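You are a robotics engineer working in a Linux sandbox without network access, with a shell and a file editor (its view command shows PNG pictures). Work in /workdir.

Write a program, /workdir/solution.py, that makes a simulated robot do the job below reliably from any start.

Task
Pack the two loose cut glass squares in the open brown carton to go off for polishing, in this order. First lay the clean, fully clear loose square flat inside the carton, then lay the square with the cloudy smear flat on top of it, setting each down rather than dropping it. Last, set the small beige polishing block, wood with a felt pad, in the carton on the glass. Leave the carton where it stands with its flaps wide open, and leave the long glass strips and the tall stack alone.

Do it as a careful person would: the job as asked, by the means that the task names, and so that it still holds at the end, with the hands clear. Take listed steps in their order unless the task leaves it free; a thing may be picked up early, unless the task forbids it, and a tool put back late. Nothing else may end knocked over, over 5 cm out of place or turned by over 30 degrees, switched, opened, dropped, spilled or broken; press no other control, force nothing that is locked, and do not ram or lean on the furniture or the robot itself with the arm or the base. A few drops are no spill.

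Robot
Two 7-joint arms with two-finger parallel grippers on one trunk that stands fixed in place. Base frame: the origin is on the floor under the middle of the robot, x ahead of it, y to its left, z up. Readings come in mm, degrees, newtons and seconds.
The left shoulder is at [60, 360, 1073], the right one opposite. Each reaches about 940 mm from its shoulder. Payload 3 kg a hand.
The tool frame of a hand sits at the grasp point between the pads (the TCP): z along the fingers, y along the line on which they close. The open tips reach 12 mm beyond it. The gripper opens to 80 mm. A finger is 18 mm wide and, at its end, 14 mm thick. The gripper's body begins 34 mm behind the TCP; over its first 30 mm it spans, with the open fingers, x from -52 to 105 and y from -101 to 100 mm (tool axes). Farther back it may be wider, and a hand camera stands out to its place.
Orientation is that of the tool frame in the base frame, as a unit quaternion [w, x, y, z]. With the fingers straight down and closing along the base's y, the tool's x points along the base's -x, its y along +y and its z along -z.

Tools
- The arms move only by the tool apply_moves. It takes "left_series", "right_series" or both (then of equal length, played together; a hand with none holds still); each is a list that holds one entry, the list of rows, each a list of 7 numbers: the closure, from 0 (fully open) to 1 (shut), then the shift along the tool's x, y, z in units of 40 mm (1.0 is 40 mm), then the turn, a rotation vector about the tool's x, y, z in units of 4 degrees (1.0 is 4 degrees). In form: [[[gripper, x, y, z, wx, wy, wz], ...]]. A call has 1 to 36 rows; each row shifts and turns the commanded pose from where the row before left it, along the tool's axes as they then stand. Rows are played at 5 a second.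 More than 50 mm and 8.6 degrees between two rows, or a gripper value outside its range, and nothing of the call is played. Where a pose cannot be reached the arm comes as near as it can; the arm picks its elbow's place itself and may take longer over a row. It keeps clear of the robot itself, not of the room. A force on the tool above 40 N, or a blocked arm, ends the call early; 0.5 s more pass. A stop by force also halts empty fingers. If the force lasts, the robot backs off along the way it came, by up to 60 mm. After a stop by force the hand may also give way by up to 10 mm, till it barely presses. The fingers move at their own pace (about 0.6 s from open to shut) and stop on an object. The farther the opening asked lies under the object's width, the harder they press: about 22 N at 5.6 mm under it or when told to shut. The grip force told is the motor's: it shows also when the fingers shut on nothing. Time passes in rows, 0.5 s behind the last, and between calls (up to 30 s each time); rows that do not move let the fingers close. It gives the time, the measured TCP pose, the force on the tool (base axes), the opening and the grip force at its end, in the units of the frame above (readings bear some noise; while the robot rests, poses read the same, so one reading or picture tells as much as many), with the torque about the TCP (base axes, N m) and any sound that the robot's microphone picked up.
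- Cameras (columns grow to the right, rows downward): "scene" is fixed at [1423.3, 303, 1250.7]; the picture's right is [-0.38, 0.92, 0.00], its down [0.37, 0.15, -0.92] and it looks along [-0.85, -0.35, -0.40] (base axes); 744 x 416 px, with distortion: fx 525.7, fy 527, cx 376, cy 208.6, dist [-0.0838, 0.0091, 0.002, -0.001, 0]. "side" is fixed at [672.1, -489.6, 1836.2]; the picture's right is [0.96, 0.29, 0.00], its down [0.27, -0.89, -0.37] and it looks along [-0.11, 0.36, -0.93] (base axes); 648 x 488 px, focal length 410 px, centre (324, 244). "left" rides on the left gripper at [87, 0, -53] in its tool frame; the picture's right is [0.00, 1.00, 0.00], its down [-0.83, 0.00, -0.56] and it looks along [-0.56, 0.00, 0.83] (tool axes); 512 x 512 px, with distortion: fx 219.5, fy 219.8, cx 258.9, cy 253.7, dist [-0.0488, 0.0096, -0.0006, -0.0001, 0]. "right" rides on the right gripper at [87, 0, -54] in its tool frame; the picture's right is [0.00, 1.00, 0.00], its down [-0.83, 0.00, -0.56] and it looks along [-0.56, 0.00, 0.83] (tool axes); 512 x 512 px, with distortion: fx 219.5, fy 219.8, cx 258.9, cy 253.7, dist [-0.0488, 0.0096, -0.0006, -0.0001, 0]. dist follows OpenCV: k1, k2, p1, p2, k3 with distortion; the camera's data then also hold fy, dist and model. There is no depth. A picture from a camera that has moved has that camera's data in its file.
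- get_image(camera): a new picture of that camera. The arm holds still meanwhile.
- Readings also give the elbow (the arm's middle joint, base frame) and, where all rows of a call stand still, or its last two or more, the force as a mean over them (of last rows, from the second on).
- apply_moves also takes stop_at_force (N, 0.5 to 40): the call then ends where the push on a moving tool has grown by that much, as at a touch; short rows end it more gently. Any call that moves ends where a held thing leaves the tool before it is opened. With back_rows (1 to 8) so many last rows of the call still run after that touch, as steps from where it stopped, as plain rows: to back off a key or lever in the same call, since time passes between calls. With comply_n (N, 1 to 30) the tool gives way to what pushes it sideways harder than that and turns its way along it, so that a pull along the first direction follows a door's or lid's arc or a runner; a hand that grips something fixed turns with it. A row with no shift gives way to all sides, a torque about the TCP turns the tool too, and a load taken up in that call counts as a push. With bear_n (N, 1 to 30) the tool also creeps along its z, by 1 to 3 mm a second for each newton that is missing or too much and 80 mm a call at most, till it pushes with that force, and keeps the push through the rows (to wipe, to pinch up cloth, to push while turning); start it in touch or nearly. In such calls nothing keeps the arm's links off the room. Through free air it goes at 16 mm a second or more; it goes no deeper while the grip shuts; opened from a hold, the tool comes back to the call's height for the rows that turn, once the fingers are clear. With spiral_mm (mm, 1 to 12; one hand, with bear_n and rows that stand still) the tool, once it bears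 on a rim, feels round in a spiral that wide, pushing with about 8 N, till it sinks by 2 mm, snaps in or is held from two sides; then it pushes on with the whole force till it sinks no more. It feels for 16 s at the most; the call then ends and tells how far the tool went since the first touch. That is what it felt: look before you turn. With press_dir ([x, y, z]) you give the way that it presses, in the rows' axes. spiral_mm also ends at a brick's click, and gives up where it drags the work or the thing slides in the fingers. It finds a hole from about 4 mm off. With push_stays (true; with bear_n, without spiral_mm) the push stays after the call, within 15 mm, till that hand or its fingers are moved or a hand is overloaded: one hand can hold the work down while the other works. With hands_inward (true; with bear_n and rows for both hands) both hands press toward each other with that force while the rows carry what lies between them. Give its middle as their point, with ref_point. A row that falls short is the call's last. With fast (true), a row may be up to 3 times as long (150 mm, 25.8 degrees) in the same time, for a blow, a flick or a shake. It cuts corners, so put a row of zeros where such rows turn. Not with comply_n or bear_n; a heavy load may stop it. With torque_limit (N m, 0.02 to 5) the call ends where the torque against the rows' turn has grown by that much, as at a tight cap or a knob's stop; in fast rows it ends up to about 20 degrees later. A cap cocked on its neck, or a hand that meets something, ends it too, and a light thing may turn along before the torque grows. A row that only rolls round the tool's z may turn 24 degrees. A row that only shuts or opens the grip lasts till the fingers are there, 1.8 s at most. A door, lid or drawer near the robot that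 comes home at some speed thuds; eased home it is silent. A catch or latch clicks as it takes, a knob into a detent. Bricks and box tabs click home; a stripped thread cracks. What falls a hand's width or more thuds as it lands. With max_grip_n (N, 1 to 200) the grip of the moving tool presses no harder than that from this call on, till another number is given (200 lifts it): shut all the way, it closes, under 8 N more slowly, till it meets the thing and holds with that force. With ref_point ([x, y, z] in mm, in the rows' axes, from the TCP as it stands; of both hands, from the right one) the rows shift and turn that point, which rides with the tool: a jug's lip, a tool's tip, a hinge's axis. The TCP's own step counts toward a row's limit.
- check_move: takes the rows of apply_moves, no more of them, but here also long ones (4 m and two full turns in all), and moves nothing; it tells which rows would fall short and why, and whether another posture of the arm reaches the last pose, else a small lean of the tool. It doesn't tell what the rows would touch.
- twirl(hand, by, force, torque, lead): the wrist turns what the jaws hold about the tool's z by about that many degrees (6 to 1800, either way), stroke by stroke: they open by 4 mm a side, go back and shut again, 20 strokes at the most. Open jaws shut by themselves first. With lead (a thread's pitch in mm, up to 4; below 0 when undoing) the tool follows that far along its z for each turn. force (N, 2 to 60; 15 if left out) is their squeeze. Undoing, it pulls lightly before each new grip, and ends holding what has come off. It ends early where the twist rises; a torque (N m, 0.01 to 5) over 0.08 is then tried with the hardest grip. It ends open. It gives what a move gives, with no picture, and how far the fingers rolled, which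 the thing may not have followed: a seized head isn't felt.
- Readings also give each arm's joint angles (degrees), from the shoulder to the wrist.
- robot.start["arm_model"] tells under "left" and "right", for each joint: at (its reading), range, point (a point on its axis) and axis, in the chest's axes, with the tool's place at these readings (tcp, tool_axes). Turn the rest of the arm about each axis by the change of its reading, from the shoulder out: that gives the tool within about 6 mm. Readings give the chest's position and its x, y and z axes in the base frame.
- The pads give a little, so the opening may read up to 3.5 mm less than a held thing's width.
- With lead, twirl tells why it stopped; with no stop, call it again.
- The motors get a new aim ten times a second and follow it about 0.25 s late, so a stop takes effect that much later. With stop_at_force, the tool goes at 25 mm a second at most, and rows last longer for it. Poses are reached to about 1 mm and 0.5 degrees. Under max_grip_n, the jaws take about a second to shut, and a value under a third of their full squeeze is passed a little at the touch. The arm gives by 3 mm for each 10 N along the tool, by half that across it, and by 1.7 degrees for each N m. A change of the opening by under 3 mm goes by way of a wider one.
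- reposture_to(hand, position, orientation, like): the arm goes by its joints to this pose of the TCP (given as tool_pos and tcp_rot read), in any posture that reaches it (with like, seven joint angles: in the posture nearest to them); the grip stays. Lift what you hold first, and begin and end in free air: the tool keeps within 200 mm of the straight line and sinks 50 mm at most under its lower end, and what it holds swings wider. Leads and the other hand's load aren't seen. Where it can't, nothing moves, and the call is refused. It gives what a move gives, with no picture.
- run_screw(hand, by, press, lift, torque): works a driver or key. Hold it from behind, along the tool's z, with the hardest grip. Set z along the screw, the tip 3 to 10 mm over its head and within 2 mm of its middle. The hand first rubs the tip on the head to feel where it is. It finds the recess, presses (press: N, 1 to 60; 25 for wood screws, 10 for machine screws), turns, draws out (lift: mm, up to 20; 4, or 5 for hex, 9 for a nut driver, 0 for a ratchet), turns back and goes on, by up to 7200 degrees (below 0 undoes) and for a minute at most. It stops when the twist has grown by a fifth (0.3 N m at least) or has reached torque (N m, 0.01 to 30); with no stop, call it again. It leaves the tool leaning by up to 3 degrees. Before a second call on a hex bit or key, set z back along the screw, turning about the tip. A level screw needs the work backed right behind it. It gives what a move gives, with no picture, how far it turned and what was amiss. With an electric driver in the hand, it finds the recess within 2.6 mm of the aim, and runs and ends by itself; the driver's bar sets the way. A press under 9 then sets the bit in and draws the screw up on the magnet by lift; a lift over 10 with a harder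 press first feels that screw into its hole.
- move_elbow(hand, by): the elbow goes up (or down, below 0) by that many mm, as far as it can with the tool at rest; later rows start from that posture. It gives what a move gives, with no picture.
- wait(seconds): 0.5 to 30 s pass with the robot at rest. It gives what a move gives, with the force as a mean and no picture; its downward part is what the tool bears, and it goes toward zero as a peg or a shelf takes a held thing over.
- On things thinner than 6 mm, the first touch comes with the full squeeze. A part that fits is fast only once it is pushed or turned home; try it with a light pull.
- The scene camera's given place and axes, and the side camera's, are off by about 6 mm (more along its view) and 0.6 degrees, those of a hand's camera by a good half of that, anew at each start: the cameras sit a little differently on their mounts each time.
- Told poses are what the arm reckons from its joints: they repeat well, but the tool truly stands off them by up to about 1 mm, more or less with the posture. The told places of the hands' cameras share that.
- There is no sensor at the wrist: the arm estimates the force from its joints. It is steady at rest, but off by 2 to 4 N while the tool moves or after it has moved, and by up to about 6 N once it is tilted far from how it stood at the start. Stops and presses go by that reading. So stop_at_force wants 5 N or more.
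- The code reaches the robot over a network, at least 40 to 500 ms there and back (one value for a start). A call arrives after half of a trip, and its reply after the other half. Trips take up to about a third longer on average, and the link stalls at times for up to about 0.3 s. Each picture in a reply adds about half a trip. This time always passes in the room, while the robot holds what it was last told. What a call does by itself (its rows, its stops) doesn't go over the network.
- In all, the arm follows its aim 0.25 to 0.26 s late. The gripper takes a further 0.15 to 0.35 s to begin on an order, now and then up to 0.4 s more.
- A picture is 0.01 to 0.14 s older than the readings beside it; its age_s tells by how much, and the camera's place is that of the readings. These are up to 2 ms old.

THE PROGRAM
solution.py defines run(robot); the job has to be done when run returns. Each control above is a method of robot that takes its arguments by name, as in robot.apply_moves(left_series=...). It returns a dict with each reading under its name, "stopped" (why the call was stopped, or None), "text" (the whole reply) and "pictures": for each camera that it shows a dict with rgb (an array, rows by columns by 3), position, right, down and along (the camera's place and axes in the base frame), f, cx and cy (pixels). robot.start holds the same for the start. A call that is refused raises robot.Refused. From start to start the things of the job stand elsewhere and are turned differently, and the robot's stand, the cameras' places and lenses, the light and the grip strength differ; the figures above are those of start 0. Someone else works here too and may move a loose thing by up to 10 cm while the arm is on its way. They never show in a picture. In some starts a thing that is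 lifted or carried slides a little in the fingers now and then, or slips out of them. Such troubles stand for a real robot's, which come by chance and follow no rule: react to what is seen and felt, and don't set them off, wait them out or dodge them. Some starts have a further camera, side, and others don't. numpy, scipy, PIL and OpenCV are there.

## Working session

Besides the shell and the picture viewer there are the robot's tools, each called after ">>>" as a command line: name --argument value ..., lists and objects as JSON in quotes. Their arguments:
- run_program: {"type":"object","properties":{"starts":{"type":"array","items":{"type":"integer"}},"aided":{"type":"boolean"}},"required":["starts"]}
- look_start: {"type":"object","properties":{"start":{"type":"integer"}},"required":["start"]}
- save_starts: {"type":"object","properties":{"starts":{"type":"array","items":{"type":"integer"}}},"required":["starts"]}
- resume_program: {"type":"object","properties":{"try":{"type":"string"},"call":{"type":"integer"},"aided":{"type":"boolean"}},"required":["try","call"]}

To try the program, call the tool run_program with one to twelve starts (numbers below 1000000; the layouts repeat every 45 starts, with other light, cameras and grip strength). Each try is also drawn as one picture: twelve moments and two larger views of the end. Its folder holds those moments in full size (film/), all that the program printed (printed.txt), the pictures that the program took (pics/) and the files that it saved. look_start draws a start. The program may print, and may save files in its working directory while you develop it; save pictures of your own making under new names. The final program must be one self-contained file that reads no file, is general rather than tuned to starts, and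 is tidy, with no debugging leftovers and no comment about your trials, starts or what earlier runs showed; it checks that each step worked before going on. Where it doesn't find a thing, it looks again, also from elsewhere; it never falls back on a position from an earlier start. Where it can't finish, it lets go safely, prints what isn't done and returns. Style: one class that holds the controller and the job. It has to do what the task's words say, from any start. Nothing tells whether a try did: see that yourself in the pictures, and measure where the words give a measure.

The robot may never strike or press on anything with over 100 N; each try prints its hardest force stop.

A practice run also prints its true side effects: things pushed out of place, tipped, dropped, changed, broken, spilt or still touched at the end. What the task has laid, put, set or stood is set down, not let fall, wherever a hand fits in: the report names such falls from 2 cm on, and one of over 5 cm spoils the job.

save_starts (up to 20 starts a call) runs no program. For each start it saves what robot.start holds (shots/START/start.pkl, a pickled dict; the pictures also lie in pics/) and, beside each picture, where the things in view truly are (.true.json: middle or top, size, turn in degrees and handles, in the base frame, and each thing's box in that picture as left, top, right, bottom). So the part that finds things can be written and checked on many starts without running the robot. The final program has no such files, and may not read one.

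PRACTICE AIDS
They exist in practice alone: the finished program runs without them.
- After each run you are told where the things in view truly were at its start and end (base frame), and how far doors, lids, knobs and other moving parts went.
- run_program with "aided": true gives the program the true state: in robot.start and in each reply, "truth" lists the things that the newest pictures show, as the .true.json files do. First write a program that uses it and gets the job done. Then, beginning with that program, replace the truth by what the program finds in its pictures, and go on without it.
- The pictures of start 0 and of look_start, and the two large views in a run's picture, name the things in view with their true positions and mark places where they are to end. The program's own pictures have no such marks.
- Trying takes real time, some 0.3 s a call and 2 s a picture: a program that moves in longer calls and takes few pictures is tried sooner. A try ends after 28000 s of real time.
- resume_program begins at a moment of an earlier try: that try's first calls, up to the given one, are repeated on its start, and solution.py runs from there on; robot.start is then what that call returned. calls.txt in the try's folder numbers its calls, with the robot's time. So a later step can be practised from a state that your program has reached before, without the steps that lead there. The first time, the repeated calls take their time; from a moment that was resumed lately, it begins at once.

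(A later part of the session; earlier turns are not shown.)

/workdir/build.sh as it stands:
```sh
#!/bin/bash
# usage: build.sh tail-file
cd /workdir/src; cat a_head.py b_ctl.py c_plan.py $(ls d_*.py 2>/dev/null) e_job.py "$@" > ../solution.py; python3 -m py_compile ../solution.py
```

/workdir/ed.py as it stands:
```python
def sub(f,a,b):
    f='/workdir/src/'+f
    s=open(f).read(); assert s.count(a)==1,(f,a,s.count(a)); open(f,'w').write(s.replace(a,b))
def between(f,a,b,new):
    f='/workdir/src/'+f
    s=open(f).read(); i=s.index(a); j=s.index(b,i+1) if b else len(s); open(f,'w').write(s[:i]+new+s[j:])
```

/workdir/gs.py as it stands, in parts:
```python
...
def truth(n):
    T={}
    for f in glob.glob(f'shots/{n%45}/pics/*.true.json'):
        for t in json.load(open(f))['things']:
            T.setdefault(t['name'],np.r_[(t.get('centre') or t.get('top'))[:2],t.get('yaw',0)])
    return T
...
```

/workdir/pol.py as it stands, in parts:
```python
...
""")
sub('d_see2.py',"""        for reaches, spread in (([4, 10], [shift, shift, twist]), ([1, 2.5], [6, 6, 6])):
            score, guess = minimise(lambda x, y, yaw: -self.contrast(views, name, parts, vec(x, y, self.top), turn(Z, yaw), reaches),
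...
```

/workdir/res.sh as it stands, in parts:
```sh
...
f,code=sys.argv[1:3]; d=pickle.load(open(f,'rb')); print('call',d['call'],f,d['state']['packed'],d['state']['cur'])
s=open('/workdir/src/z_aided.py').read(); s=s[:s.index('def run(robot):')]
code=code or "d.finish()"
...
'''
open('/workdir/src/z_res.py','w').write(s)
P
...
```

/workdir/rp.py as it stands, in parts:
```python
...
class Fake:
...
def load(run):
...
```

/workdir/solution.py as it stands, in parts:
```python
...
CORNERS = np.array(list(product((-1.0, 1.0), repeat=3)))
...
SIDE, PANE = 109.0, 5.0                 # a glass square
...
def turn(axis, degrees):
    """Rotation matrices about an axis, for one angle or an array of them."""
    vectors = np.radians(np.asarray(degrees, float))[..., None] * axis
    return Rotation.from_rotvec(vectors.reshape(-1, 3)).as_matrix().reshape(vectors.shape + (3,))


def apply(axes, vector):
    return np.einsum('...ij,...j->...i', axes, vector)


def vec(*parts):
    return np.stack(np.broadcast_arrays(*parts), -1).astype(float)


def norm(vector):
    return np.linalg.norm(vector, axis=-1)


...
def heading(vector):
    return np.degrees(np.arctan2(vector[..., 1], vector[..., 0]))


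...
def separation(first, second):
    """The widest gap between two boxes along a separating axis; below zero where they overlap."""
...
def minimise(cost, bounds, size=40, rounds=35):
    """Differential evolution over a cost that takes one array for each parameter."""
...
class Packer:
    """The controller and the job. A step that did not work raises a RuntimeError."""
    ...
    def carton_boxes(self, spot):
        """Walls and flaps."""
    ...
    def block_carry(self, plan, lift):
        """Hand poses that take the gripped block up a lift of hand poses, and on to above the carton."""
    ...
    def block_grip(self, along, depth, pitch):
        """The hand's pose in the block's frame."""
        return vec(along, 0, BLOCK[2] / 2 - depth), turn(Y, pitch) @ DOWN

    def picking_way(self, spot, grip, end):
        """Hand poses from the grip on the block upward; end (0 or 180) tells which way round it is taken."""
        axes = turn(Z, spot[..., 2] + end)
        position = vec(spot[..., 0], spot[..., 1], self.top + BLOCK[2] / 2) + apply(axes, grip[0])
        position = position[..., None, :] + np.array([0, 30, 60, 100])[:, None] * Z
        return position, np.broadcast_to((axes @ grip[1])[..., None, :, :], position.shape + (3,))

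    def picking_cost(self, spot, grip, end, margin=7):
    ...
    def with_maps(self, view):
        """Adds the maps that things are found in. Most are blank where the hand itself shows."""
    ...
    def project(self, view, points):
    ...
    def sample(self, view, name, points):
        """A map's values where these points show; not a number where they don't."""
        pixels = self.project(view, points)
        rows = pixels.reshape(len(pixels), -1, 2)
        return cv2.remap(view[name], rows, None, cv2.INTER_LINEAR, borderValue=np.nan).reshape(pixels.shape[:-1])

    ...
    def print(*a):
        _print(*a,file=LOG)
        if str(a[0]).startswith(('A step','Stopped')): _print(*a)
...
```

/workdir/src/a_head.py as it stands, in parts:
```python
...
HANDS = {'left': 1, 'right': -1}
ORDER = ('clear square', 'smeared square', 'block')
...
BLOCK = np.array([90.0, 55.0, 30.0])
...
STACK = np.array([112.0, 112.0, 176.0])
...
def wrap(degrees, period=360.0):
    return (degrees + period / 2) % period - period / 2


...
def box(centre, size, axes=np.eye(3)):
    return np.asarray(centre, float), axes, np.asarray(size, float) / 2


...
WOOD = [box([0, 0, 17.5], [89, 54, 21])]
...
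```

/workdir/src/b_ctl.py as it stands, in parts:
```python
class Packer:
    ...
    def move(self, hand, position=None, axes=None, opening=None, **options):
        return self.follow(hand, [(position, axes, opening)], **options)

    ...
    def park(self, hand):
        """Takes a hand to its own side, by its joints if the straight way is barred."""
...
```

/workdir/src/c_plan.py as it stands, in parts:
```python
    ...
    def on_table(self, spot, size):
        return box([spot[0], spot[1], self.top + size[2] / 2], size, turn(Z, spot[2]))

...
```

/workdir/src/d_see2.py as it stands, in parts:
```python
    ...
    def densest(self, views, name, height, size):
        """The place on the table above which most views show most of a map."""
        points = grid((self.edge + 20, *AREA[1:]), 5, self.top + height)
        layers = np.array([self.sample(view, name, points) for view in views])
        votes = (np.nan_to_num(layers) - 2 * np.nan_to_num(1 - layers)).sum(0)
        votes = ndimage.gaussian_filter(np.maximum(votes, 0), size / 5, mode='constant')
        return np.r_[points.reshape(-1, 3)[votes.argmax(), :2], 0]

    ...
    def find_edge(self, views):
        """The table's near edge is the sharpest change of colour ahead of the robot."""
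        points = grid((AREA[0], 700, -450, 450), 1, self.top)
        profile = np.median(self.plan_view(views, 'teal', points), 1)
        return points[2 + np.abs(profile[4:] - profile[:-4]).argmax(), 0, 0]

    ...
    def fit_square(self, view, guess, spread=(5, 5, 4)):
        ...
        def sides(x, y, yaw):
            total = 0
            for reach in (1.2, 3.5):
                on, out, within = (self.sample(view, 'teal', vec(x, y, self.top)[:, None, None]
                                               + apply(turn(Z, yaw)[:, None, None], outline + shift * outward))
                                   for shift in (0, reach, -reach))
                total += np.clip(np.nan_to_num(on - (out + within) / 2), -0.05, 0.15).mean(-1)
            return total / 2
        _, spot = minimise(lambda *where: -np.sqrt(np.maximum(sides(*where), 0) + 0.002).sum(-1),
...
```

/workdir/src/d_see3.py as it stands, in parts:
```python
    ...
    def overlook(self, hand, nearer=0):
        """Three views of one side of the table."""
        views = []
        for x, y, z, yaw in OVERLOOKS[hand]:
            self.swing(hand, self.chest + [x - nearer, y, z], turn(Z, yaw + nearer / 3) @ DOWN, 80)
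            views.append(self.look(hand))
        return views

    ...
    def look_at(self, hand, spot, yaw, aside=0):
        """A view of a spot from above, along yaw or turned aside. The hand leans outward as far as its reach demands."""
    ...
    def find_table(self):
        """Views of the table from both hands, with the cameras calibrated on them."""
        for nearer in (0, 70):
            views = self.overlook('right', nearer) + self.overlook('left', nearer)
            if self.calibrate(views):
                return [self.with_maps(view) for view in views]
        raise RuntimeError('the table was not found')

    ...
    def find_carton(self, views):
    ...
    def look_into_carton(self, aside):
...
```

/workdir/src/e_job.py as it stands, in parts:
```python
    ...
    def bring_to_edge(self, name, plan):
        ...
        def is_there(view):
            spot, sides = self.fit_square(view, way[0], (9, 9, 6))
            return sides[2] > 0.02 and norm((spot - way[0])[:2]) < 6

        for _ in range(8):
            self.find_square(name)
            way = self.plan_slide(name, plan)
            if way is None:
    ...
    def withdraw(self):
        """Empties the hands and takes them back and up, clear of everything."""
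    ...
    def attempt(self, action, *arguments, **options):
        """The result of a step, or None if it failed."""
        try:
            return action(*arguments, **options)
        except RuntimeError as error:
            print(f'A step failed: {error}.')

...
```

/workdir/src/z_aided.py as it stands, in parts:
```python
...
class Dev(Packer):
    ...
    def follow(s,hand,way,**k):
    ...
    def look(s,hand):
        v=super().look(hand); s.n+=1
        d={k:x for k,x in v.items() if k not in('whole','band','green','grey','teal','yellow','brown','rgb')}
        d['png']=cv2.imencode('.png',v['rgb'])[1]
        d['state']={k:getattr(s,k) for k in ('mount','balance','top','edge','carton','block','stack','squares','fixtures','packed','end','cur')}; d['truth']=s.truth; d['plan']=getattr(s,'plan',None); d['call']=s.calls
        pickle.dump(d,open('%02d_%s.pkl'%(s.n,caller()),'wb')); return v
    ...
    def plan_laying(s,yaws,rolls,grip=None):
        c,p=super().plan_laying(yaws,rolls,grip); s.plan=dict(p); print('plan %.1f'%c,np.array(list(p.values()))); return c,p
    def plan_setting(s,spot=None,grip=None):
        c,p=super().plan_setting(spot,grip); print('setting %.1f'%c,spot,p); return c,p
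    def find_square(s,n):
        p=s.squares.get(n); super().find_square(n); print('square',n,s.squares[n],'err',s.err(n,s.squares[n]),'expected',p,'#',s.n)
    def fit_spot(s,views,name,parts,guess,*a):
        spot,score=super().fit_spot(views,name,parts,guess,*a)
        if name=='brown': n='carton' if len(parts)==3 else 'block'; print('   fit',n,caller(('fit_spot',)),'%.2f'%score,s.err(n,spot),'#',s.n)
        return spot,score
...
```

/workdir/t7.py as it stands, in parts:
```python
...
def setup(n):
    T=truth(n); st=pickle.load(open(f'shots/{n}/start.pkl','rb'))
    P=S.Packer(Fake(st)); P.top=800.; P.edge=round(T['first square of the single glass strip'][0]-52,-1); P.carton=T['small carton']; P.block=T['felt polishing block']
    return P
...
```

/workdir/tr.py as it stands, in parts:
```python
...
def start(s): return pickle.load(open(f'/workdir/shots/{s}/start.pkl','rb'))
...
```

```bash
cd /workdir && grep -E "^(square|touch plan|   drag|   there|A step|plan)" runs/045_start146/log.txt | cut -c1-150
```

```text
plan 30.2 [-43.4   0.   10.  -19.5  14.   63.7  63.7  26.2  42.9   0. ]
square clear square [ 761.6 -111.7   13.9] err [ 0.6 -0.7 -0.1] expected [ 762.1 -111.7   14.3] # 10
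touch plan [ 761.6 -111.7   13.9] [ 580. -200.  -20.] yaw 14 pitch 14 st 706
   there [ 0.3  2.3  4.2 12.3] [0.6 0.1 0.2] # 11
   drag z 818.9 [3.5, 0.5, 9.0]
square clear square [ 583.3 -196.4   58.2] err [ 0.3 -0.4  0.2] expected [ 581.6 -202.3   13.9] # 12
touch plan [ 583.3 -196.4   58.2] [ 580.  -199.5   70. ] yaw 2 pitch 14 st 530
   there [ 0.5  6.  12.7 14.8] [ 0.1 -1.   0.1] # 13
   drag z 819.0 [4.1, -0.3, 8.8]
square clear square [ 582.6 -199.9   66.2] err [ 0.6 -0.9  0.2] expected [ 580.9 -199.    58.2] # 14
touch plan [ 582.6 -199.9   66.2] [ 520.4 -199.9   66.2] yaw 0 pitch 14 st 514
   there [ 0.8  5.5 13.4 14.5] [ 0.6 -1.3  0. ] # 15
   drag z 818.9 [3.9, -2.3, 11.2]
square clear square [ 520.3 -200.7   66.4] err [ 1.3 -0.7  0.4] expected [ 520.4 -200.5   66.2] # 16
plan 28.7 [-43.4   0.   10.  -19.5  14.   63.6  64.   26.1  42.1   0. ]
plan 28.8 [-43.4   0.   10.  -19.5  14.3  64.   63.9  26.2  42.7   0.2]
plan 28.3 [-42.9   0.   12.9  -8.9  13.9  62.1  63.7  24.7  44.8   0. ]
square smeared square [ 631.3 -364.6   10.8] err [ 0.3 -0.6 -0.2] expected [ 631.5 -365.7   10.7] # 21
touch plan [ 631.3 -364.6   10.8] [ 580.  -270.   -22.9] yaw -66 pitch 14 st 534
   there [ 0.9  1.4  1.7 11.1] [ 0.8 -0.8 -0.3] # 22
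square smeared square [ 631.4 -364.1   10.6] err [ 0.4 -0.1 -0.4] expected [ 630.8 -365.3   10.8] # 23
touch plan [ 631.4 -364.1   10.6] [ 580.  -270.   -22.9] yaw -65 pitch 14 st 534
   there [ 0.9  0.9  1.7 10.8] [ 2.8 -0.3  0. ] # 24
square smeared square [ 631.4 -364.5   10.4] err [ 0.4 -0.5 -0.6] expected [ 631.6 -364.    10.6] # 25
touch plan [ 631.4 -364.5   10.4] [ 580.  -270.   -22.9] yaw -66 pitch 14 st 534
   there [ 1.2  1.2  1.3 12. ] [ 0.8 -0.9 -0.4] # 26
square smeared square [ 631.8 -364.7   10.6] err [ 0.8 -0.7 -0.4] expected [ 631.  -364.2   10.4] # 27
touch plan [ 631.8 -364.7   10.6] [ 580.  -270.   -22.9] yaw -65 pitch 14 st 535
   there [ 0.7  1.4  1.5 11.2] [ 0.6 -0.7 -0.3] # 28
square smeared square [ 631.6 -364.2   10.9] err [ 0.6 -0.2 -0.1] expected [ 632.2 -365.5   10.6] # 29
touch plan [ 631.6 -364.2   10.9] [ 580.  -270.   -22.9] yaw -66 pitch 14 st 534
   there [ 0.7  1.   1.5 12.1] [ 3.  -0.5  0.1] # 30
square smeared square [ 631.8 -364.4   10.8] err [ 0.8 -0.4 -0.2] expected [ 631.9 -364.1   10.9] # 31
touch plan [ 631.8 -364.4   10.8] [ 580.  -270.   -22.9] yaw -66 pitch 14 st 534
   there [ 0.6  1.6  1.6 11.3] [ 2.7 -0.6  0.1] # 32
square smeared square [ 632.  -364.6   10.3] err [ 1.  -0.6 -0.7] expected [ 631.9 -364.    10.8] # 33
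touch plan [ 632.  -364.6   10.3] [ 580.  -270.   -22.9] yaw -65 pitch 14 st 534
   there [ 0.7  1.3  1.3 11.6] [ 0.9 -0.8 -0.4] # 34
square smeared square [ 631.8 -364.7   11.1] err [ 0.8 -0.7  0.1] expected [ 632.  -365.2   10.3] # 35
touch plan [ 631.8 -364.7   11.1] [ 580.  -270.   -22.9] yaw -66 pitch 14 st 534
   there [ 0.8  1.1  1.5 11.3] [ 0.6 -1.  -0.3] # 36
A step failed: the smeared square could not be slid to the edge.
plan 28.3 [-42.9   0.   14.1  -7.9  14.   63.1  63.2  24.9  43.7   0. ]
square smeared square [ 631.7 -364.4   11.1] err [ 0.7 -0.4  0.1] expected [ 631.9 -364.1   11.1] # 39
touch plan [ 631.7 -364.4   11.1] [ 580.  -270.   -24.1] yaw -66 pitch 14 st 535
   there [ 0.9  1.   1.4 10.9] [ 1.1 -0.6 -0.5] # 40
square smeared square [ 631.4 -364.6   10.4] err [ 0.4 -0.6 -0.6] expected [ 631.6 -364.4   11.1] # 41
touch plan [ 631.4 -364.6   10.4] [ 580.  -270.   -24.1] yaw -66 pitch 14 st 534
   there [ 0.7  1.3  1.7 11.1] [ 0.8 -1.1 -0.2] # 42
square smeared square [ 631.5 -364.4   10.8] err [ 0.5 -0.4 -0.2] expected [ 631.7 -364.5   10.4] # 43
touch plan [ 631.5 -364.4   10.8] [ 580.  -270.   -24.1] yaw -66 pitch 14 st 534
   there [ 0.6  1.2  1.5 11.2] [ 1.3 -1.1 -0.4] # 44
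square smeared square [ 631.7 -364.4   10.7] err [ 0.7 -0.4 -0.3] expected [ 632.1 -364.6   10.8] # 45
touch plan [ 631.7 -364.4   10.7] [ 580.  -270.   -24.1] yaw -65 pitch 14 st 535
   there [ 0.4  0.9  1.3 11.5] [ 2.6 -0.5 -0.4] # 46
square smeared square [ 631.6 -364.6   10.5] err [ 0.6 -0.6 -0.5] expected [ 632.1 -364.4   10.7] # 47
touch plan [ 631.6 -364.6   10.5] [ 580.  -270.   -24.1] yaw -66 pitch 14 st 534
   there [ 0.7  1.5  1.7 11.5] [ 0.5 -1.  -0.4] # 48
square smeared square [ 631.3 -364.4   11. ] err [ 0.3 -0.4  0. ] expected [ 631.9 -364.8   10.5] # 49
touch plan [ 631.3 -364.4   11. ] [ 580.  -270.   -24.1] yaw -66 pitch 14 st 534
   there [ 0.6  1.1  1.4 11.1] [ 1.8 -0.5 -0. ] # 50
square smeared square [ 631.5 -364.4   10.7] err [ 0.5 -0.4 -0.3] expected [ 631.5 -364.4   11. ] # 51
touch plan [ 631.5 -364.4   10.7] [ 580.  -270.   -24.1] yaw -66 pitch 14 st 534
   there [ 0.7  1.   1.6 10.9] [ 0.3 -0.8 -0.5] # 52
square smeared square [ 631.9 -364.5   10.5] err [ 0.9 -0.5 -0.5] expected [ 631.9 -364.6   10.7] # 53
touch plan [ 631.9 -364.5   10.5] [ 580.  -270.   -24.1] yaw -66 pitch 14 st 535
   there [ 0.7  0.9  1.5 11.1] [ 1.8 -0.8 -0.2] # 54
A step failed: the smeared square could not be slid to the edge.
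plan 28.4 [-42.8   0.   14.6  -8.6  13.8  62.9  63.8  24.7  44.9   0. ]
square smeared square [ 631.8 -364.3   10.9] err [ 0.8 -0.3 -0.1] expected [ 631.4 -363.9   10.5] # 57
touch plan [ 631.8 -364.3   10.9] [ 580.  -270.   -24.6] yaw -66 pitch 14 st 535
   there [ 0.7  1.1  1.3 11.7] [ 2.5 -0.6 -0.6] # 58
square smeared square [ 631.9 -364.6   10.4] err [ 0.9 -0.6 -0.6] expected [ 632.3 -364.7   10.9] # 59
touch plan [ 631.9 -364.6   10.4] [ 580.  -270.   -24.6] yaw -66 pitch 14 st 535
   there [ 0.9  1.1  1.6 11. ] [ 2.7 -0.8 -0.1] # 60
square smeared square [ 631.8 -364.3   10.6] err [ 0.8 -0.3 -0.4] expected [ 631.3 -364.5   10.4] # 61
touch plan [ 631.8 -364.3   10.6] [ 580.  -270.   -24.6] yaw -66 pitch 14 st 535
   there [ 0.9  1.   1.  10.5] [ 1.5 -0.8 -0.1] # 62
square smeared square [ 632.1 -364.4   10.7] err [ 1.1 -0.4 -0.3] expected [ 631.8 -364.5   10.6] # 63
touch plan [ 632.1 -364.4   10.7] [ 580.  -270.   -24.6] yaw -66 pitch 14 st 535
   there [ 0.8  1.   1.6 10.5] [ 2.1 -0.6  0. ] # 64
square smeared square [ 631.8 -364.4   11.1] err [ 0.8 -0.4  0.1] expected [ 632.3 -363.5   10.7] # 65
touch plan [ 631.8 -364.4   11.1] [ 580.  -270.   -24.6] yaw -67 pitch 14 st 535
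   there [ 0.8  1.   1.5 10.6] [ 1.2 -0.7  0.2] # 66
square smeared square [ 632.2 -364.7   10.3] err [ 1.2 -0.7 -0.7] expected [ 632.4 -364.5   11.1] # 67
touch plan [ 632.2 -364.7   10.3] [ 580.  -270.   -24.6] yaw -66 pitch 14 st 535
   there [ 1.   1.   1.4 10.4] [ 1.  -1.1  0.1] # 68
square smeared square [ 631.7 -364.6   10.6] err [ 0.7 -0.6 -0.4] expected [ 631.7 -364.6   10.3] # 69
touch plan [ 631.7 -364.6   10.6] [ 580.  -270.   -24.6] yaw -66 pitch 14 st 534
   there [0.5 1.4 1.5 9.8] [ 2.  -0.3 -0.3] # 70
square smeared square [ 632.2 -364.4   10.8] err [ 1.2 -0.4 -0.2] expected [ 631.5 -364.8   10.6] # 71
touch plan [ 632.2 -364.4   10.8] [ 580.  -270.   -24.6] yaw -66 pitch 14 st 535
   there [ 0.6  1.   1.7 10.9] [ 1.2 -1.  -0.3] # 72
A step failed: the smeared square could not be slid to the edge.
plan 28.3 [-42.9   0.   13.6  -8.   14.   62.4  63.2  24.9  45.3   0. ]
square smeared square [ 631.5 -364.    10.8] err [ 0.5  0.  -0.2] expected [ 631.8 -364.    10.8] # 75
touch plan [ 631.5 -364.    10.8] [ 580.  -270.   -23.6] yaw -66 pitch 14 st 534
   there [ 0.9  1.   1.3 12.2] [ 1.  -0.7 -0.3] # 76
square smeared square [ 631.9 -365.    10.8] err [ 0.9 -1.  -0.2] expected [ 631.4 -363.8   10.8] # 77
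touch plan [ 631.9 -365.    10.8] [ 580.  -270.   -23.6] yaw -66 pitch 14 st 535
   there [ 0.6  1.4  1.4 11.8] [ 1.2 -0.7 -0.3] # 78
square smeared square [ 632.  -364.6   10.6] err [ 1.  -0.6 -0.4] expected [ 631.6 -365.3   10.8] # 79
touch plan [ 632.  -364.6   10.6] [ 580.  -270.   -23.6] yaw -66 pitch 14 st 535
   there [ 0.6  1.5  1.5 10.5] [ 3.5 -0.3  0.1] # 80
square smeared square [ 631.6 -364.4   10.9] err [ 0.6 -0.4 -0.1] expected [ 631.5 -364.9   10.6] # 81
touch plan [ 631.6 -364.4   10.9] [ 580.  -270.   -23.6] yaw -66 pitch 14 st 534
   there [ 0.4  1.   1.3 11.1] [ 1.3 -1.  -0.4] # 82
square smeared square [ 631.7 -364.7   10.8] err [ 0.7 -0.7 -0.2] expected [ 631.9 -364.5   10.9] # 83
touch plan [ 631.7 -364.7   10.8] [ 580.  -270.   -23.6] yaw -66 pitch 14 st 534
   there [ 1.   1.1  1.4 10.6] [ 0.9 -0.7 -0.5] # 84
square smeared square [ 631.3 -364.3   10.8] err [ 0.3 -0.3 -0.2] expected [ 631.7 -364.6   10.8] # 85
touch plan [ 631.3 -364.3   10.8] [ 580.  -270.   -23.6] yaw -66 pitch 14 st 534
   there [ 0.9  1.1  1.3 12.1] [ 0.4 -0.9 -0.6] # 86
square smeared square [ 632.  -364.5   10.9] err [ 1.  -0.5 -0.1] expected [ 631.8 -363.5   10.8] # 87
touch plan [ 632.  -364.5   10.9] [ 580.  -270.   -23.6] yaw -66 pitch 14 st 535
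   there [ 0.7  1.4  1.7 11.1] [ 2.8 -0.6 -0.2] # 88
square smeared square [ 631.5 -364.6   10.9] err [ 0.5 -0.6 -0.1] expected [ 632.  -364.8   10.9] # 89
touch plan [ 631.5 -364.6   10.9] [ 580.  -270.   -23.6] yaw -66 pitch 14 st 534
   there [ 0.8  1.5  1.7 11.3] [ 0.8 -0.9 -0.3] # 90
A step failed: the smeared square could not be slid to the edge.
plan 28.3 [-42.9   0.   14.4  -7.9  14.   62.6  63.9  24.6  42.2   0. ]
square smeared square [ 632.  -365.    10.7] err [ 1.  -1.  -0.3] expected [ 630.9 -364.8   10.9] # 93
touch plan [ 632.  -365.    10.7] [ 580.  -270.   -24.4] yaw -66 pitch 14 st 535
   there [ 0.8  0.9  1.3 12. ] [ 0.6 -1.  -0.4] # 94
square smeared square [ 631.7 -364.4   10.3] err [ 0.7 -0.4 -0.7] expected [ 632.5 -364.7   10.7] # 95
touch plan [ 631.7 -364.4   10.3] [ 580.  -270.   -24.4] yaw -66 pitch 14 st 534
   there [ 1.   1.   1.7 10.6] [ 2.  -0.5 -0.6] # 96
square smeared square [ 632.  -364.9   10.9] err [ 1.  -0.9 -0.1] expected [ 631.8 -363.9   10.3] # 97
touch plan [ 632.  -364.9   10.9] [ 580.  -270.   -24.4] yaw -66 pitch 14 st 535
   there [ 1.   1.1  1.9 11.7] [ 3.3 -0.3 -0.1] # 98
square smeared square [ 632.1 -364.5   10.7] err [ 1.1 -0.5 -0.3] expected [ 632.1 -364.7   10.9] # 99
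touch plan [ 632.1 -364.5   10.7] [ 580.  -270.   -24.4] yaw -66 pitch 14 st 535
   there [ 0.8  1.   1.8 12. ] [ 1.  -0.9 -0.1] # 100
square smeared square [ 632.2 -364.5   10.7] err [ 1.2 -0.5 -0.3] expected [ 632.2 -364.3   10.7] # 101
touch plan [ 632.2 -364.5   10.7] [ 580.  -270.   -24.4] yaw -66 pitch 14 st 535
   there [ 0.6  1.5  1.5 10.7] [ 1.3 -0.9  0.1] # 102
square smeared square [ 632.  -364.4   10.7] err [ 1.  -0.4 -0.3] expected [ 633.  -364.3   10.7] # 103
touch plan [ 632.  -364.4   10.7] [ 580.  -270.   -24.4] yaw -66 pitch 14 st 535
   there [ 1.   1.3  1.5 10.9] [ 0.8 -0.5 -0.1] # 104
square smeared square [ 631.8 -364.4   10.7] err [-0.2 -0.4 -0.3] expected [ 633.1 -365.1   10.7] # 105
touch plan [ 631.8 -364.4   10.7] [ 580.  -270.   -24.4] yaw -67 pitch 14 st 534
   there [ 0.6  0.9  1.5 10.5] [ 0.7 -0.9 -0.7] # 106
square smeared square [ 632.2 -364.4   10.3] err [ 0.2 -0.4 -0.7] expected [ 631.2 -364.9   10.7] # 107
touch plan [ 632.2 -364.4   10.3] [ 580.  -270.   -24.4] yaw -65 pitch 14 st 535
   there [ 0.9  1.1  2.  11. ] [ 2.1 -0.6 -0.2] # 108
   drag z 819.1 [3.3, -2.7, 10.0]
A step failed: the smeared square could not be slid to the edge.
plan 28.3 [-43.1   0.   14.2  -7.6  14.   63.1  63.4  24.8  45.8   0. ]
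square smeared square [ 581.3 -275.4   68.6] err [ 0.3 -0.4 -0.4] expected [ 584.5 -273.9   10.3] # 111
touch plan [ 581.3 -275.4   68.6] [ 516.6 -275.4   68.6] yaw 0 pitch 14 st 497
   there [ 0.3  6.2  9.9 14.9] [ 0.2 -0.2  0.2] # 112
   drag z 818.8 [5.6, -0.7, 10.8]
square smeared square [ 519.5 -275.1   68.8] err [ 0.5 -0.1 -0.2] expected [ 516.9 -275.4   68.6] # 113
plan 27.2 [-43.1   0.   14.2  -7.3  14.5  62.9  64.   24.6  43.5   0. ]
plan 27.2 [-43.1   0.   14.2  -7.5  14.6  62.7  63.9  24.6  43.9   0.1]
```

```bash
cd /workdir && cat > th.py <<'EOF'
"""Views at the touch, for the is_there check."""
import glob,pickle,numpy as np,cv2
from rp import Fake
import solution as S
ST=pickle.load(open('shots/0/start.pkl','rb'))
NAMES={'clear square':'single glass square','smeared square':'smeared glass square'}
def get(f):
    d=pickle.load(open(f,'rb')); P=S.Packer(Fake(ST))
    for k,x in d['state'].items(): setattr(P,k,x)
    if d['hand']!='right' or not d['truth']: return None
    v=P.with_maps(dict(d,rgb=cv2.imdecode(d['png'],1))); g=d['truth'][NAMES[P.cur]]
    return P,v,np.array([*g['centre'][:2],g['yaw']])
if __name__=='__main__':
    ims=[]
    for f in ('runs/045_start146/22_slide.pkl','runs/045_start146/11_slide.pkl','runs/045_start146/112_slide.pkl'):
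        P,v,t=get(f); im=v['rgb'][...,::-1].copy()
        for c in S.CORNERS[::2]:
            p=P.project(v,np.r_[t[:2],P.top+2.5]+S.turn(S.Z,t[2])@(c*[54.5,54.5,0])); cv2.circle(im,tuple(int(x) for x in p),4,(0,0,255),1)
        ims.append(im[:430])
    cv2.imwrite('v/a.png',np.hstack(ims))
EOF
python3 th.py; ls runs/0[234]*/*_slide.pkl | wc -l; grep -h "   there" runs/0[234]*/log.txt | python3 -c "
import sys,re,numpy as np
R=np.array([[float(x) for x in re.findall(r'-?\d+\.\d*|nan',l)][:7] for l in sys.stdin if 'nan' not in l])
print(len(R)); 
for k in (1,2,3): print(k,np.percentile(R[:,k],[0,1,5,10,15,20,50]))"
```

```text
301
348
1 [-1.5   -1.006  0.9    1.07   1.3    1.64   5.4  ]
2 [1.   1.3  1.5  1.7  3.4  4.98 9.9 ]
3 [ 4.2    7.552 10.435 10.8   11.2   11.8   14.5  ]
```

View /workdir/v/a.png

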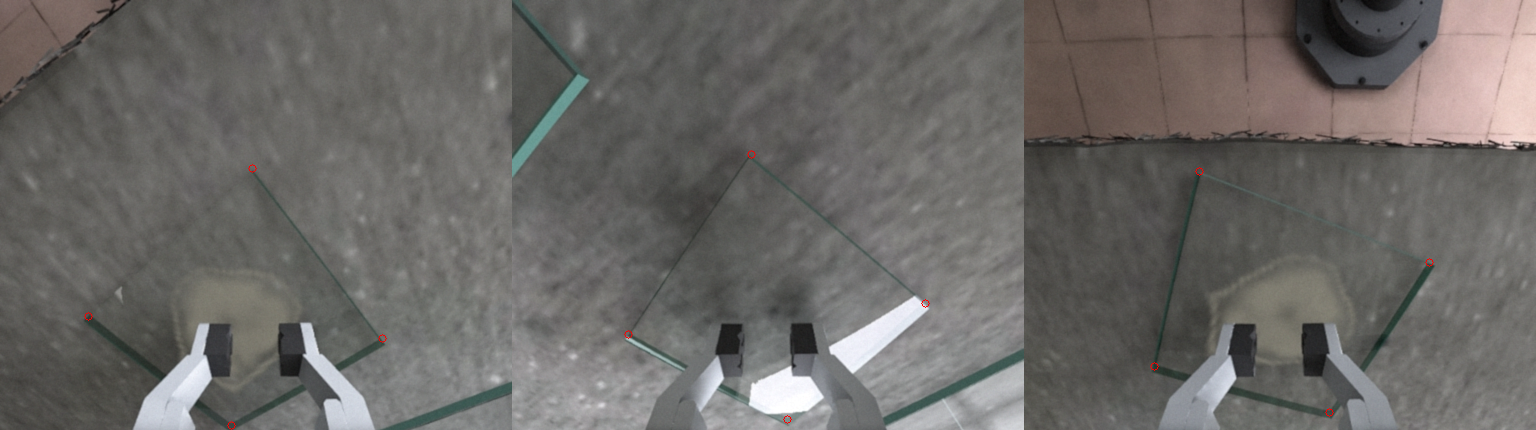

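```bash
cd /workdir && cat > th2.py <<'EOF'
from th import *
from solution import *
from multiprocessing import Pool
np.set_printoptions(precision=1,suppress=True,linewidth=200)
def fit(self,view,guess,spread,least,reaches):
    outward = apply(turn(Z, [0, 90, 180, 270]), X)[:, None]
    outline = outward * SIDE / 2 + np.cross(Z, outward) * np.linspace(-48, 48, 17)[:, None] + Z * PANE / 2
    def sides(x, y, yaw):
        total = 0
        for reach in reaches:
            on, out, within = (self.sample(view, 'teal', vec(x, y, self.top)[:, None, None]
                                           + apply(turn(Z, yaw)[:, None, None], outline + shift * outward)) for shift in (0, reach, -reach))
            r=np.clip(on - (out + within) / 2, -0.05, 0.15)
            total += np.nansum(r,-1)/np.maximum(np.isfinite(r).sum(-1),least)
        return total / 2
    _, spot = minimise(lambda *where: -np.sqrt(np.maximum(sides(*where), 0) + 0.002).sum(-1), np.column_stack([guess - spread, guess + spread]), 24, 20)
    return np.r_[norm((spot-guess)[:2]), 100*np.sort(sides(*spot[:, None])[0])]
V=[(17,(1.2,3.5)),(8,(1.2,3.5)),(5,(1.2,3.5))]
def one(a):
    i,f=a; g=get(f)
    if g is None: return None
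    P,v,t=g; rng=np.random.default_rng(i); out=[]
    gs=[t+rng.normal(0,0.7,3)]+[t+rng.uniform(15,100)*turn(Z,rng.uniform(0,360))@X+Z*rng.choice([0,rng.uniform(-30,30)]) for _ in range(3)]
    return [[fit(P,v,q,(9,9,6),*o) for q in gs] for o in V]
if __name__=='__main__':
    F=sorted(glob.glob('runs/0[234]*/*_slide.pkl')); F=[f for k,f in enumerate(F) if '045_' not in f or k%6==0]
    with Pool(2) as p: R=p.map(one,list(enumerate(F)))
    F=[f for f,r in zip(F,R) if r]; R=np.array([r for r in R if r]); pickle.dump((F,R),open('/tmp/th.pkl','wb'))
    for k,o in enumerate(V):
        pos,neg=R[:,k,0],R[:,k,1:].reshape(-1,5); print(o,len(pos))
        for th in (0.8,1,1.2,1.5,2,2.5): print('  th',th,'missed',np.sum(~((pos[:,0]<6)&(pos[:,3]>th))),'false %.3f'%np.mean((neg[:,0]<6)&(neg[:,3]>th)))
        print(np.sort(pos[:,3])[:14], np.sort(pos[:,0])[-6:])
EOF
OMP_NUM_THREADS=1 python3 th2.py
```

```text
(17, (1.2, 3.5)) 242
  th 0.8 missed 1 false 0.051
  th 1 missed 1 false 0.028
  th 1.2 missed 1 false 0.021
  th 1.5 missed 6 false 0.018
  th 2 missed 8 false 0.012
  th 2.5 missed 11 false 0.011
[0.  1.3 1.4 1.4 1.5 1.5 1.6 1.8 2.  2.3 2.4 2.6 2.7 2.8] [3.3 3.4 3.5 3.6 3.8 4.8]
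(8, (1.2, 3.5)) 242
  th 0.8 missed 1 false 0.087
  th 1 missed 1 false 0.040
  th 1.2 missed 1 false 0.029
  th 1.5 missed 1 false 0.017
  th 2 missed 1 false 0.008
  th 2.5 missed 2 false 0.008
[0.  2.1 2.8 2.9 3.  3.1 3.1 3.2 3.3 3.7 3.7 4.  4.  5.6] [3.4 3.5 3.6 3.7 3.8 4.8]
(5, (1.2, 3.5)) 242
  th 0.8 missed 1 false 0.117
  th 1 missed 1 false 0.085
  th 1.2 missed 1 false 0.059
  th 1.5 missed 1 false 0.043
  th 2 missed 1 false 0.030
  th 2.5 missed 1 false 0.021
[0.  3.2 3.6 3.8 4.8 4.9 5.  5.  5.1 5.4 6.  6.  6.4 6.8] [3.6 3.7 3.8 4.5 4.5 4.8]
```

```bash
cd /workdir && python3 - <<'EOF'
import pickle,numpy as np
F,R=pickle.load(open('/tmp/th.pkl','rb')); i=R[:,1,0,3].argmin(); print(F[i],R[i,1,0])
from ed import sub
sub('d_see2.py',"""                total += np.clip(np.nan_to_num(on - (out + within) / 2), -0.05, 0.15).mean(-1)
""","""                ridge = np.clip(on - (out + within) / 2, -0.05, 0.15)
                total += np.nansum(ridge, -1) / np.maximum(np.isfinite(ridge).sum(-1), 8)
""")
sub('e_job.py',"""            return sides[2] > 0.02 and norm((spot - way[0])[:2]) < 6

        for _ in range(8):
            self.find_square(name)
""","""            return false_alarm or sides[2] > 0.015 and norm((spot - way[0])[:2]) < 6

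        way = None
        for _ in range(8):
            self.find_square(name)
            false_alarm = way is not None and norm(self.squares[name] - way[0]) < 3
""")
EOF
./build.sh z_aided.py; grep -n "BLOCK\|WOOD\|self.block\b" src/[a-e]_*.py | cut -d: -f1,2 | tr '\n' ' '; cat src/z_fault.py | tail -18
```

```text
runs/026_start53/30_slide.pkl [4.82173808 0.         0.         0.         0.        ]
src/a_head.py:27 src/a_head.py:149 src/b_ctl.py:13 src/c_plan.py:21 src/c_plan.py:192 src/c_plan.py:196 src/c_plan.py:201 src/c_plan.py:206 src/c_plan.py:215 src/c_plan.py:224 src/c_plan.py:230 src/c_plan.py:239 src/c_plan.py:240 src/c_plan.py:243 src/c_plan.py:264 src/c_plan.py:272 src/c_plan.py:281 src/c_plan.py:283 src/d_see3.py:65 src/d_see3.py:71 src/d_see3.py:79 src/d_see3.py:82 src/e_job.py:36 src/e_job.py:111 src/e_job.py:112 src/e_job.py:115 src/e_job.py:118 src/e_job.py:119 src/e_job.py:144 
class Faulty(Dev):
    seen=set()
    def once(s,k):
        if k not in s.seen: s.seen.add(k); raise RuntimeError('INJECTED '+k)
    def regrip(s,name,plan,view):
        if name==ORDER[0]: s.once('early')
        if name==ORDER[0] and s.pose('left')[0][1]>50: s.once('above')
        return super().regrip(name,plan,view)
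    def stand_square(s,name,plan):
        plan=super().stand_square(name,plan)
        if name==ORDER[1]: s.once('standing')
        return plan
    def check_hold(s,name):
        if name=='block' and norm((s.pose('left')[0]-s.carton)[:2])<50 and s.pose('left')[0][2]<870: s.once('block')
        super().check_hold(name)
def run(robot):
    d=Faulty(robot); d.run(); print('end t',d.readings['t'],'calls',d.calls)
```

```bash
cd /workdir && python3 - <<'EOF'
s=open('src/z_aided.py').read(); s=s[:s.index('def run(robot):')]
s+='''
def run(robot):
    robot.start.setdefault('chest position',[0.1,0,1073.2])
    d=Dev(robot); d.cur='block'; d.opening={h:robot.start[h+'_opening'] for h in HANDS}
    views=d.find_table(); d.edge=d.find_edge(views); d.find_carton(views[3:])
    guess=d.densest(views[3:],'green',60,30)
    d.stack,_=d.fit_spot(views[3:],'green',[box(STACK*Z/2,STACK)],guess,75,45); d.fixtures=[d.on_table(d.stack,STACK+8)]
    d.packed=list(ORDER[:2]); d.look_into_carton(0)
    BLOCK[:]=90,30,55; WOOD[:]=[box([0,0,27.5],[89,21,54])]
    d.block=d.spot('block'); print(d.truth[NAMES['block']])
    d.find_block=lambda views: setattr(d,'block',d.spot('block')); d.block_is_there=lambda v: True
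    d.attempt(d.pack_block,'block'); d.withdraw(); d.park('left')
'''
open('src/z_res.py','w').write(s)
EOF
./build.sh z_res.py
```

```text
(no output)
```

>>> resume_program --try "044_start153" --call 120 --aided true

```text
start 153: the program ran to its end; ended at 479 s after 44 calls; force stops 1, the hardest at 40 N; side effects: wiper pad tipped; picture: runs/046_start153/film.png
truly, at the start (base frame, mm): single glass square middle [669.0, -101.0, 802.0], turned 73.0 degrees; small carton top [717.0, 269.0, 804.0], turned -98.0 degrees; smeared glass square middle [638.0, -283.0, 802.0], turned 136.0 degrees; felt polishing block middle [775.0, 504.0, 815.0], turned -76.0 degrees; carton front flap middle [622.0, 282.0, 886.0], turned to 150.0 degrees (shut 0.0, open 150.0); carton back flap middle [812.0, 256.0, 886.0], turned to 150.0 degrees (shut 0.0, open 150.0); small carton middle [717.0, 269.0, 835.0], turned -98.0 degrees; first square of the single glass strip middle [553.0, 53.0, 802.0], turned -91.0 degrees; second square of the single glass strip middle [661.0, 51.0, 802.0], turned -91.0 degrees; third square of the single glass strip middle [770.0, 49.0, 802.0], turned -91.0 degrees; first square of the left glass strip middle [806.0, -288.0, 802.0], turned -90.0 degrees
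truly, at the end (base frame, mm): single glass square middle [720.0, 285.0, 806.0], turned 172.0 degrees; small carton top [717.0, 270.0, 804.0], turned -98.0 degrees; smeared glass square middle [719.0, 284.0, 811.0], turned -98.0 degrees; felt polishing block middle [720.0, 277.0, 841.0], turned -143.0 degrees; carton front flap middle [622.0, 283.0, 886.0], turned to 150.0 degrees (shut 0.0, open 150.0); first square of the single glass strip middle [553.0, 53.0, 802.0], turned -91.0 degrees; small carton middle [717.0, 270.0, 835.0], turned -98.0 degrees; second square of the single glass strip middle [661.0, 51.0, 802.0], turned -91.0 degrees; carton back flap middle [813.0, 257.0, 886.0], turned to 150.0 degrees (shut 0.0, open 150.0); first square of the right glass strip middle [807.0, -508.0, 802.0], turned -90.0 degrees; third square of the single glass strip middle [770.0, 49.0, 802.0], turned -91.0 degrees; first square of the middle glass strip middle [806.0, -398.0, 802.0], turned -90.0 degrees
truly, parts that move: carton front flap turns from 0 (shut) to 150 (open) degrees: 150 at the start, 150 to 150 on the way, 150 at the end; carton back flap turns from 0 (shut) to 150 (open) degrees: 150 at the start, 150 to 150 on the way, 150 at the end
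```

```bash
cd /workdir && ls -d runs/046*; cut -c1-250 runs/046*/log.txt
```

```text
runs/046_start153
   fit carton find_carton 0.13 [ 4.3 -0.8  0.6] # 6
   fit carton find_carton 0.21 [ 0.2 -0.2  0.6] # 6
   fit carton carton_in 0.35 [0.7 0.  0.6] # 7
{'name': 'felt polishing block', 'centre': [789.0, 379.0, 827.0], 'size': [90.0, 55.0, 30.0], 'yaw': -19.0, 'tilt': 90, 'foot_top_z': [800.0, 855.0]}
setting 0.0 None [ -0.    9.9   0.    8.   -0.  296.3   0.   -0.   -0.    0. ]
setting 47.1 [789. 379. -19.] [ 12.8  10.5  -0.6   8.   -0.  129.7   0.    0.    0.    0. ]
   touch z 867.4 [-0.2, 0.7, 0.5]
   STOP slide stopped in row 5 (left hand): the force on the tool passed its limit at 40 N (the readings
setting 28.3 [790. 390. -20.] [-32.    1.  -18.3   9.9   7.4 174.9   0.    0.    0.1   0.5]
   touch z 867.3 [1.2, -1.1, 0.4]
   drag z 867.3 [-0.1, -4.5, 8.1]
setting 0.0 [798. 448. -28.] [  0.   10.1  -0.    8.    0.  134.1  -0.    0.    0.   -0. ]
pack_   t 449 inhand [-0.1  0.7 18.8] yaw -28.0 tilt 90 [800.0, 855.0] carton [-0.7 -0.  -0.6] op 80.0 st 655
pack_   t 452 inhand [-0.9 -0.2 17.5] yaw -28.0 tilt 90 [800.0, 855.0] carton [-0.7 -0.  -0.6] op 29.7 st 655
pack_   t 458 inhand [-0.5  0.  17.3] yaw -143.0 tilt 90 [894.0, 949.0] carton [-0.7 -0.  -0.6] op 29.7 st 581
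pack_   t 462 inhand [-0.3  0.4 17.3] yaw -143.0 tilt 90 [819.0, 874.0] carton [-0.7 -0.  -0.6] op 29.7 st 575
pack_   t 464 inhand [-0.8  0.3 18.5] yaw -143.0 tilt 89 [814.0, 869.0] carton [-0.7 -0.  -0.6] op 29.7 st 576
pack_   t 467 inhand [-0.   0.7 18.6] yaw -143.0 tilt 90 [814.0, 869.0] carton [-0.7 -0.  -0.6] op 38.7 st 576
pack_   t 470 inhand [ 0.   1.7 95.6] yaw -143.0 tilt 90 [814.0, 869.0] carton [-0.7 -0.  -0.6] op 38.7 st 579
```

```bash
cd /workdir && ./build.sh z_aided.py && cat > t8.py <<'EOF'
from t7 import *
from solution import *
from multiprocessing import Pool
def one(n):
    P=setup(n); T=truth(n)
    c,p=P.plan_laying([P.carton[2],P.carton[2]+180],(0,180)); P.end=p['yaw']-P.carton[2]; P.packed=list(ORDER[:2])
    c,plan=P.plan_setting(P.block); grip=P.block_grip(*plan[:3])
    end=min((0,180),key=lambda e:P.picking_cost(P.block[None],grip,e)[0]); lift=P.picking_way(P.block,grip,end)
    way=P.block_carry(plan,lift); o,A=grip; rows=[]
    for (a,Ra,_),(b,Rb,_) in zip(way,way[1:]):
        k=max(1,int(np.ceil(max(norm(b-a)/25,np.degrees(Rotation.from_matrix(Ra.T@Rb).magnitude())/7))))
        for i in range(1,k+1):
            R=Ra@Rotation.from_rotvec(Rotation.from_matrix(Ra.T@Rb).as_rotvec()*i/k).as_matrix()@A.T; rows.append((a+(b-a)*i/k-R@o,R))
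    s=''
    for c,R in rows:
        q=(c-np.r_[P.carton[:2],0])@turn(Z,P.carton[2])
        over=min(separation((c*[1,1,0]+850*Z,turn(Z,heading(R[:,0])),np.array([45,27.5,200])),b) for b in P.carton_boxes(P.carton))<0
        s+='I' if abs(q[0])<70 and abs(q[1])<62 else 'f' if abs(q[0])<75 and abs(q[1])<125 else 'r' if over else '.'
    return n,s,plan[6]
if __name__=='__main__':
    with Pool(2) as p: R=p.map(one,range(45))
    rows=np.array([12,9,9,12,8,17,10,9,12,8,8,11,7,12,14,7,11,7,7,9,8,12,16,7,20])
    for n,s,t in R[::3]: print(n,s,'%.0f'%t)
    for lag in (1,2,3):
        al=''.join(s[min(r-1-lag,len(s)-1)] for n,s,_ in R for r in rows); print(lag,{k:round(al.count(k)/len(al),3) for k in '.rfI'})
EOF
OMP_NUM_THREADS=1 python3 t8.py 2>&1 | tail -20
```

```text
0 ................rrrrrrrrrrrffffffffffffffIIIIIIIIIIIIIIII -7
3 rrrrrrrrfffffffIIIIIIIII 13
6 ...........rrrrrfffffffIIIIIIIII -4
9 .........................rrrffffffffIIIIIIII 13
12 ........rrrrrrfffffffffIIIIIIII 6
15 ...............rrfIIIII -4
18 ...........rrrIIIII -5
21 ............rrrffffffIIIIII 16
24 ..........rrrrrfIIIIIIII -5
27 ...........rrrIIIIIII 7
30 ............................................rrrrffffffIIIIIIIIIIII 32
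33 ..........rrr..........................rrffffIIIIIIIIIIIII -27
36 ......rrrrrrrrffffffffIIIIIIIII 7
39 ..............................rrrrrrfffffffIIIIIIII 31
42 .................rrrrrrrffffffffffIIIIIIIIII 9
1 {'.': 0.748, 'r': 0.159, 'f': 0.048, 'I': 0.044}
2 {'.': 0.781, 'r': 0.144, 'f': 0.04, 'I': 0.035}
3 {'.': 0.813, 'r': 0.132, 'f': 0.029, 'I': 0.025}
```

```bash
cd /workdir && python3 - <<'EOF'
s=open('src/z_aided.py').read(); s=s[:s.index('def run(robot):')]
s+='''
class Dropper(Dev):
    """Practice only: lets the block go over the carton's rim, flap or opening."""
    done=False
    def block_carry(s,plan,lift):
        way=super().block_carry(plan,lift)
        if s.done or s.readings['left_opening']<40: return way
        o,A=s.block_grip(*plan[:3]); rng=np.random.default_rng(int(s.carton[0]*1000)+s.calls); zone=[]
        for p,R,_ in way:
            R=R@A.T; c=p-R@o
            zone.append(min(separation((c*[1,1,0]+850*Z,turn(Z,heading(R[:,0])),np.array([45,27.5,200])),b) for b in s.carton_boxes(s.carton))<-3 or norm((c-s.carton)[:2])<60)
        ks=[k for k in range(4,len(way)) if zone[k]]; k=ks[int(len(ks)*rng.random()**1.7)]
        s.follow('left',way[1:k]+[(*way[k][:2],None)],step=25)
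        s.move('left',opening=70,rest=5); s.move('left',opening=0,rest=3)
        s.look('left'); t=s.truth[NAMES['block']]
        s.way_back=[]; s.withdraw(); s.look_into_carton(0); t=s.truth[NAMES['block']]
        q=(np.array(t['centre'])-np.r_[s.carton[:2],800])@turn(Z,s.carton[2])
        print('LANDED k',k,'of',ks[0],len(way),'in carton frame',q,'tilt',t['tilt'],t['foot_top_z'],'yaw %.0f'%wrap(t['yaw']-s.carton[2]),'#',s.n,'call',s.calls)
        s.done=t['tilt']>3 or t['foot_top_z'][0]>803
        if s.done and STOP:
            s.look_into_carton(40); s.overlook('left'); spot=s.spot('block')
            for aside in (0,60): s.look_at('left',spot,heading(s.carton-spot),aside)
            raise SystemError
        raise RuntimeError('INJECTED drop')
STOP=True
def run(robot):
    d=Dropper(robot)
    with suppress(SystemError): d.run()
    print('end t',d.readings['t'],'calls',d.calls)
'''
open('src/z_drop.py','w').write(s)
EOF
./build.sh z_drop.py
```

```text
(no output)
```

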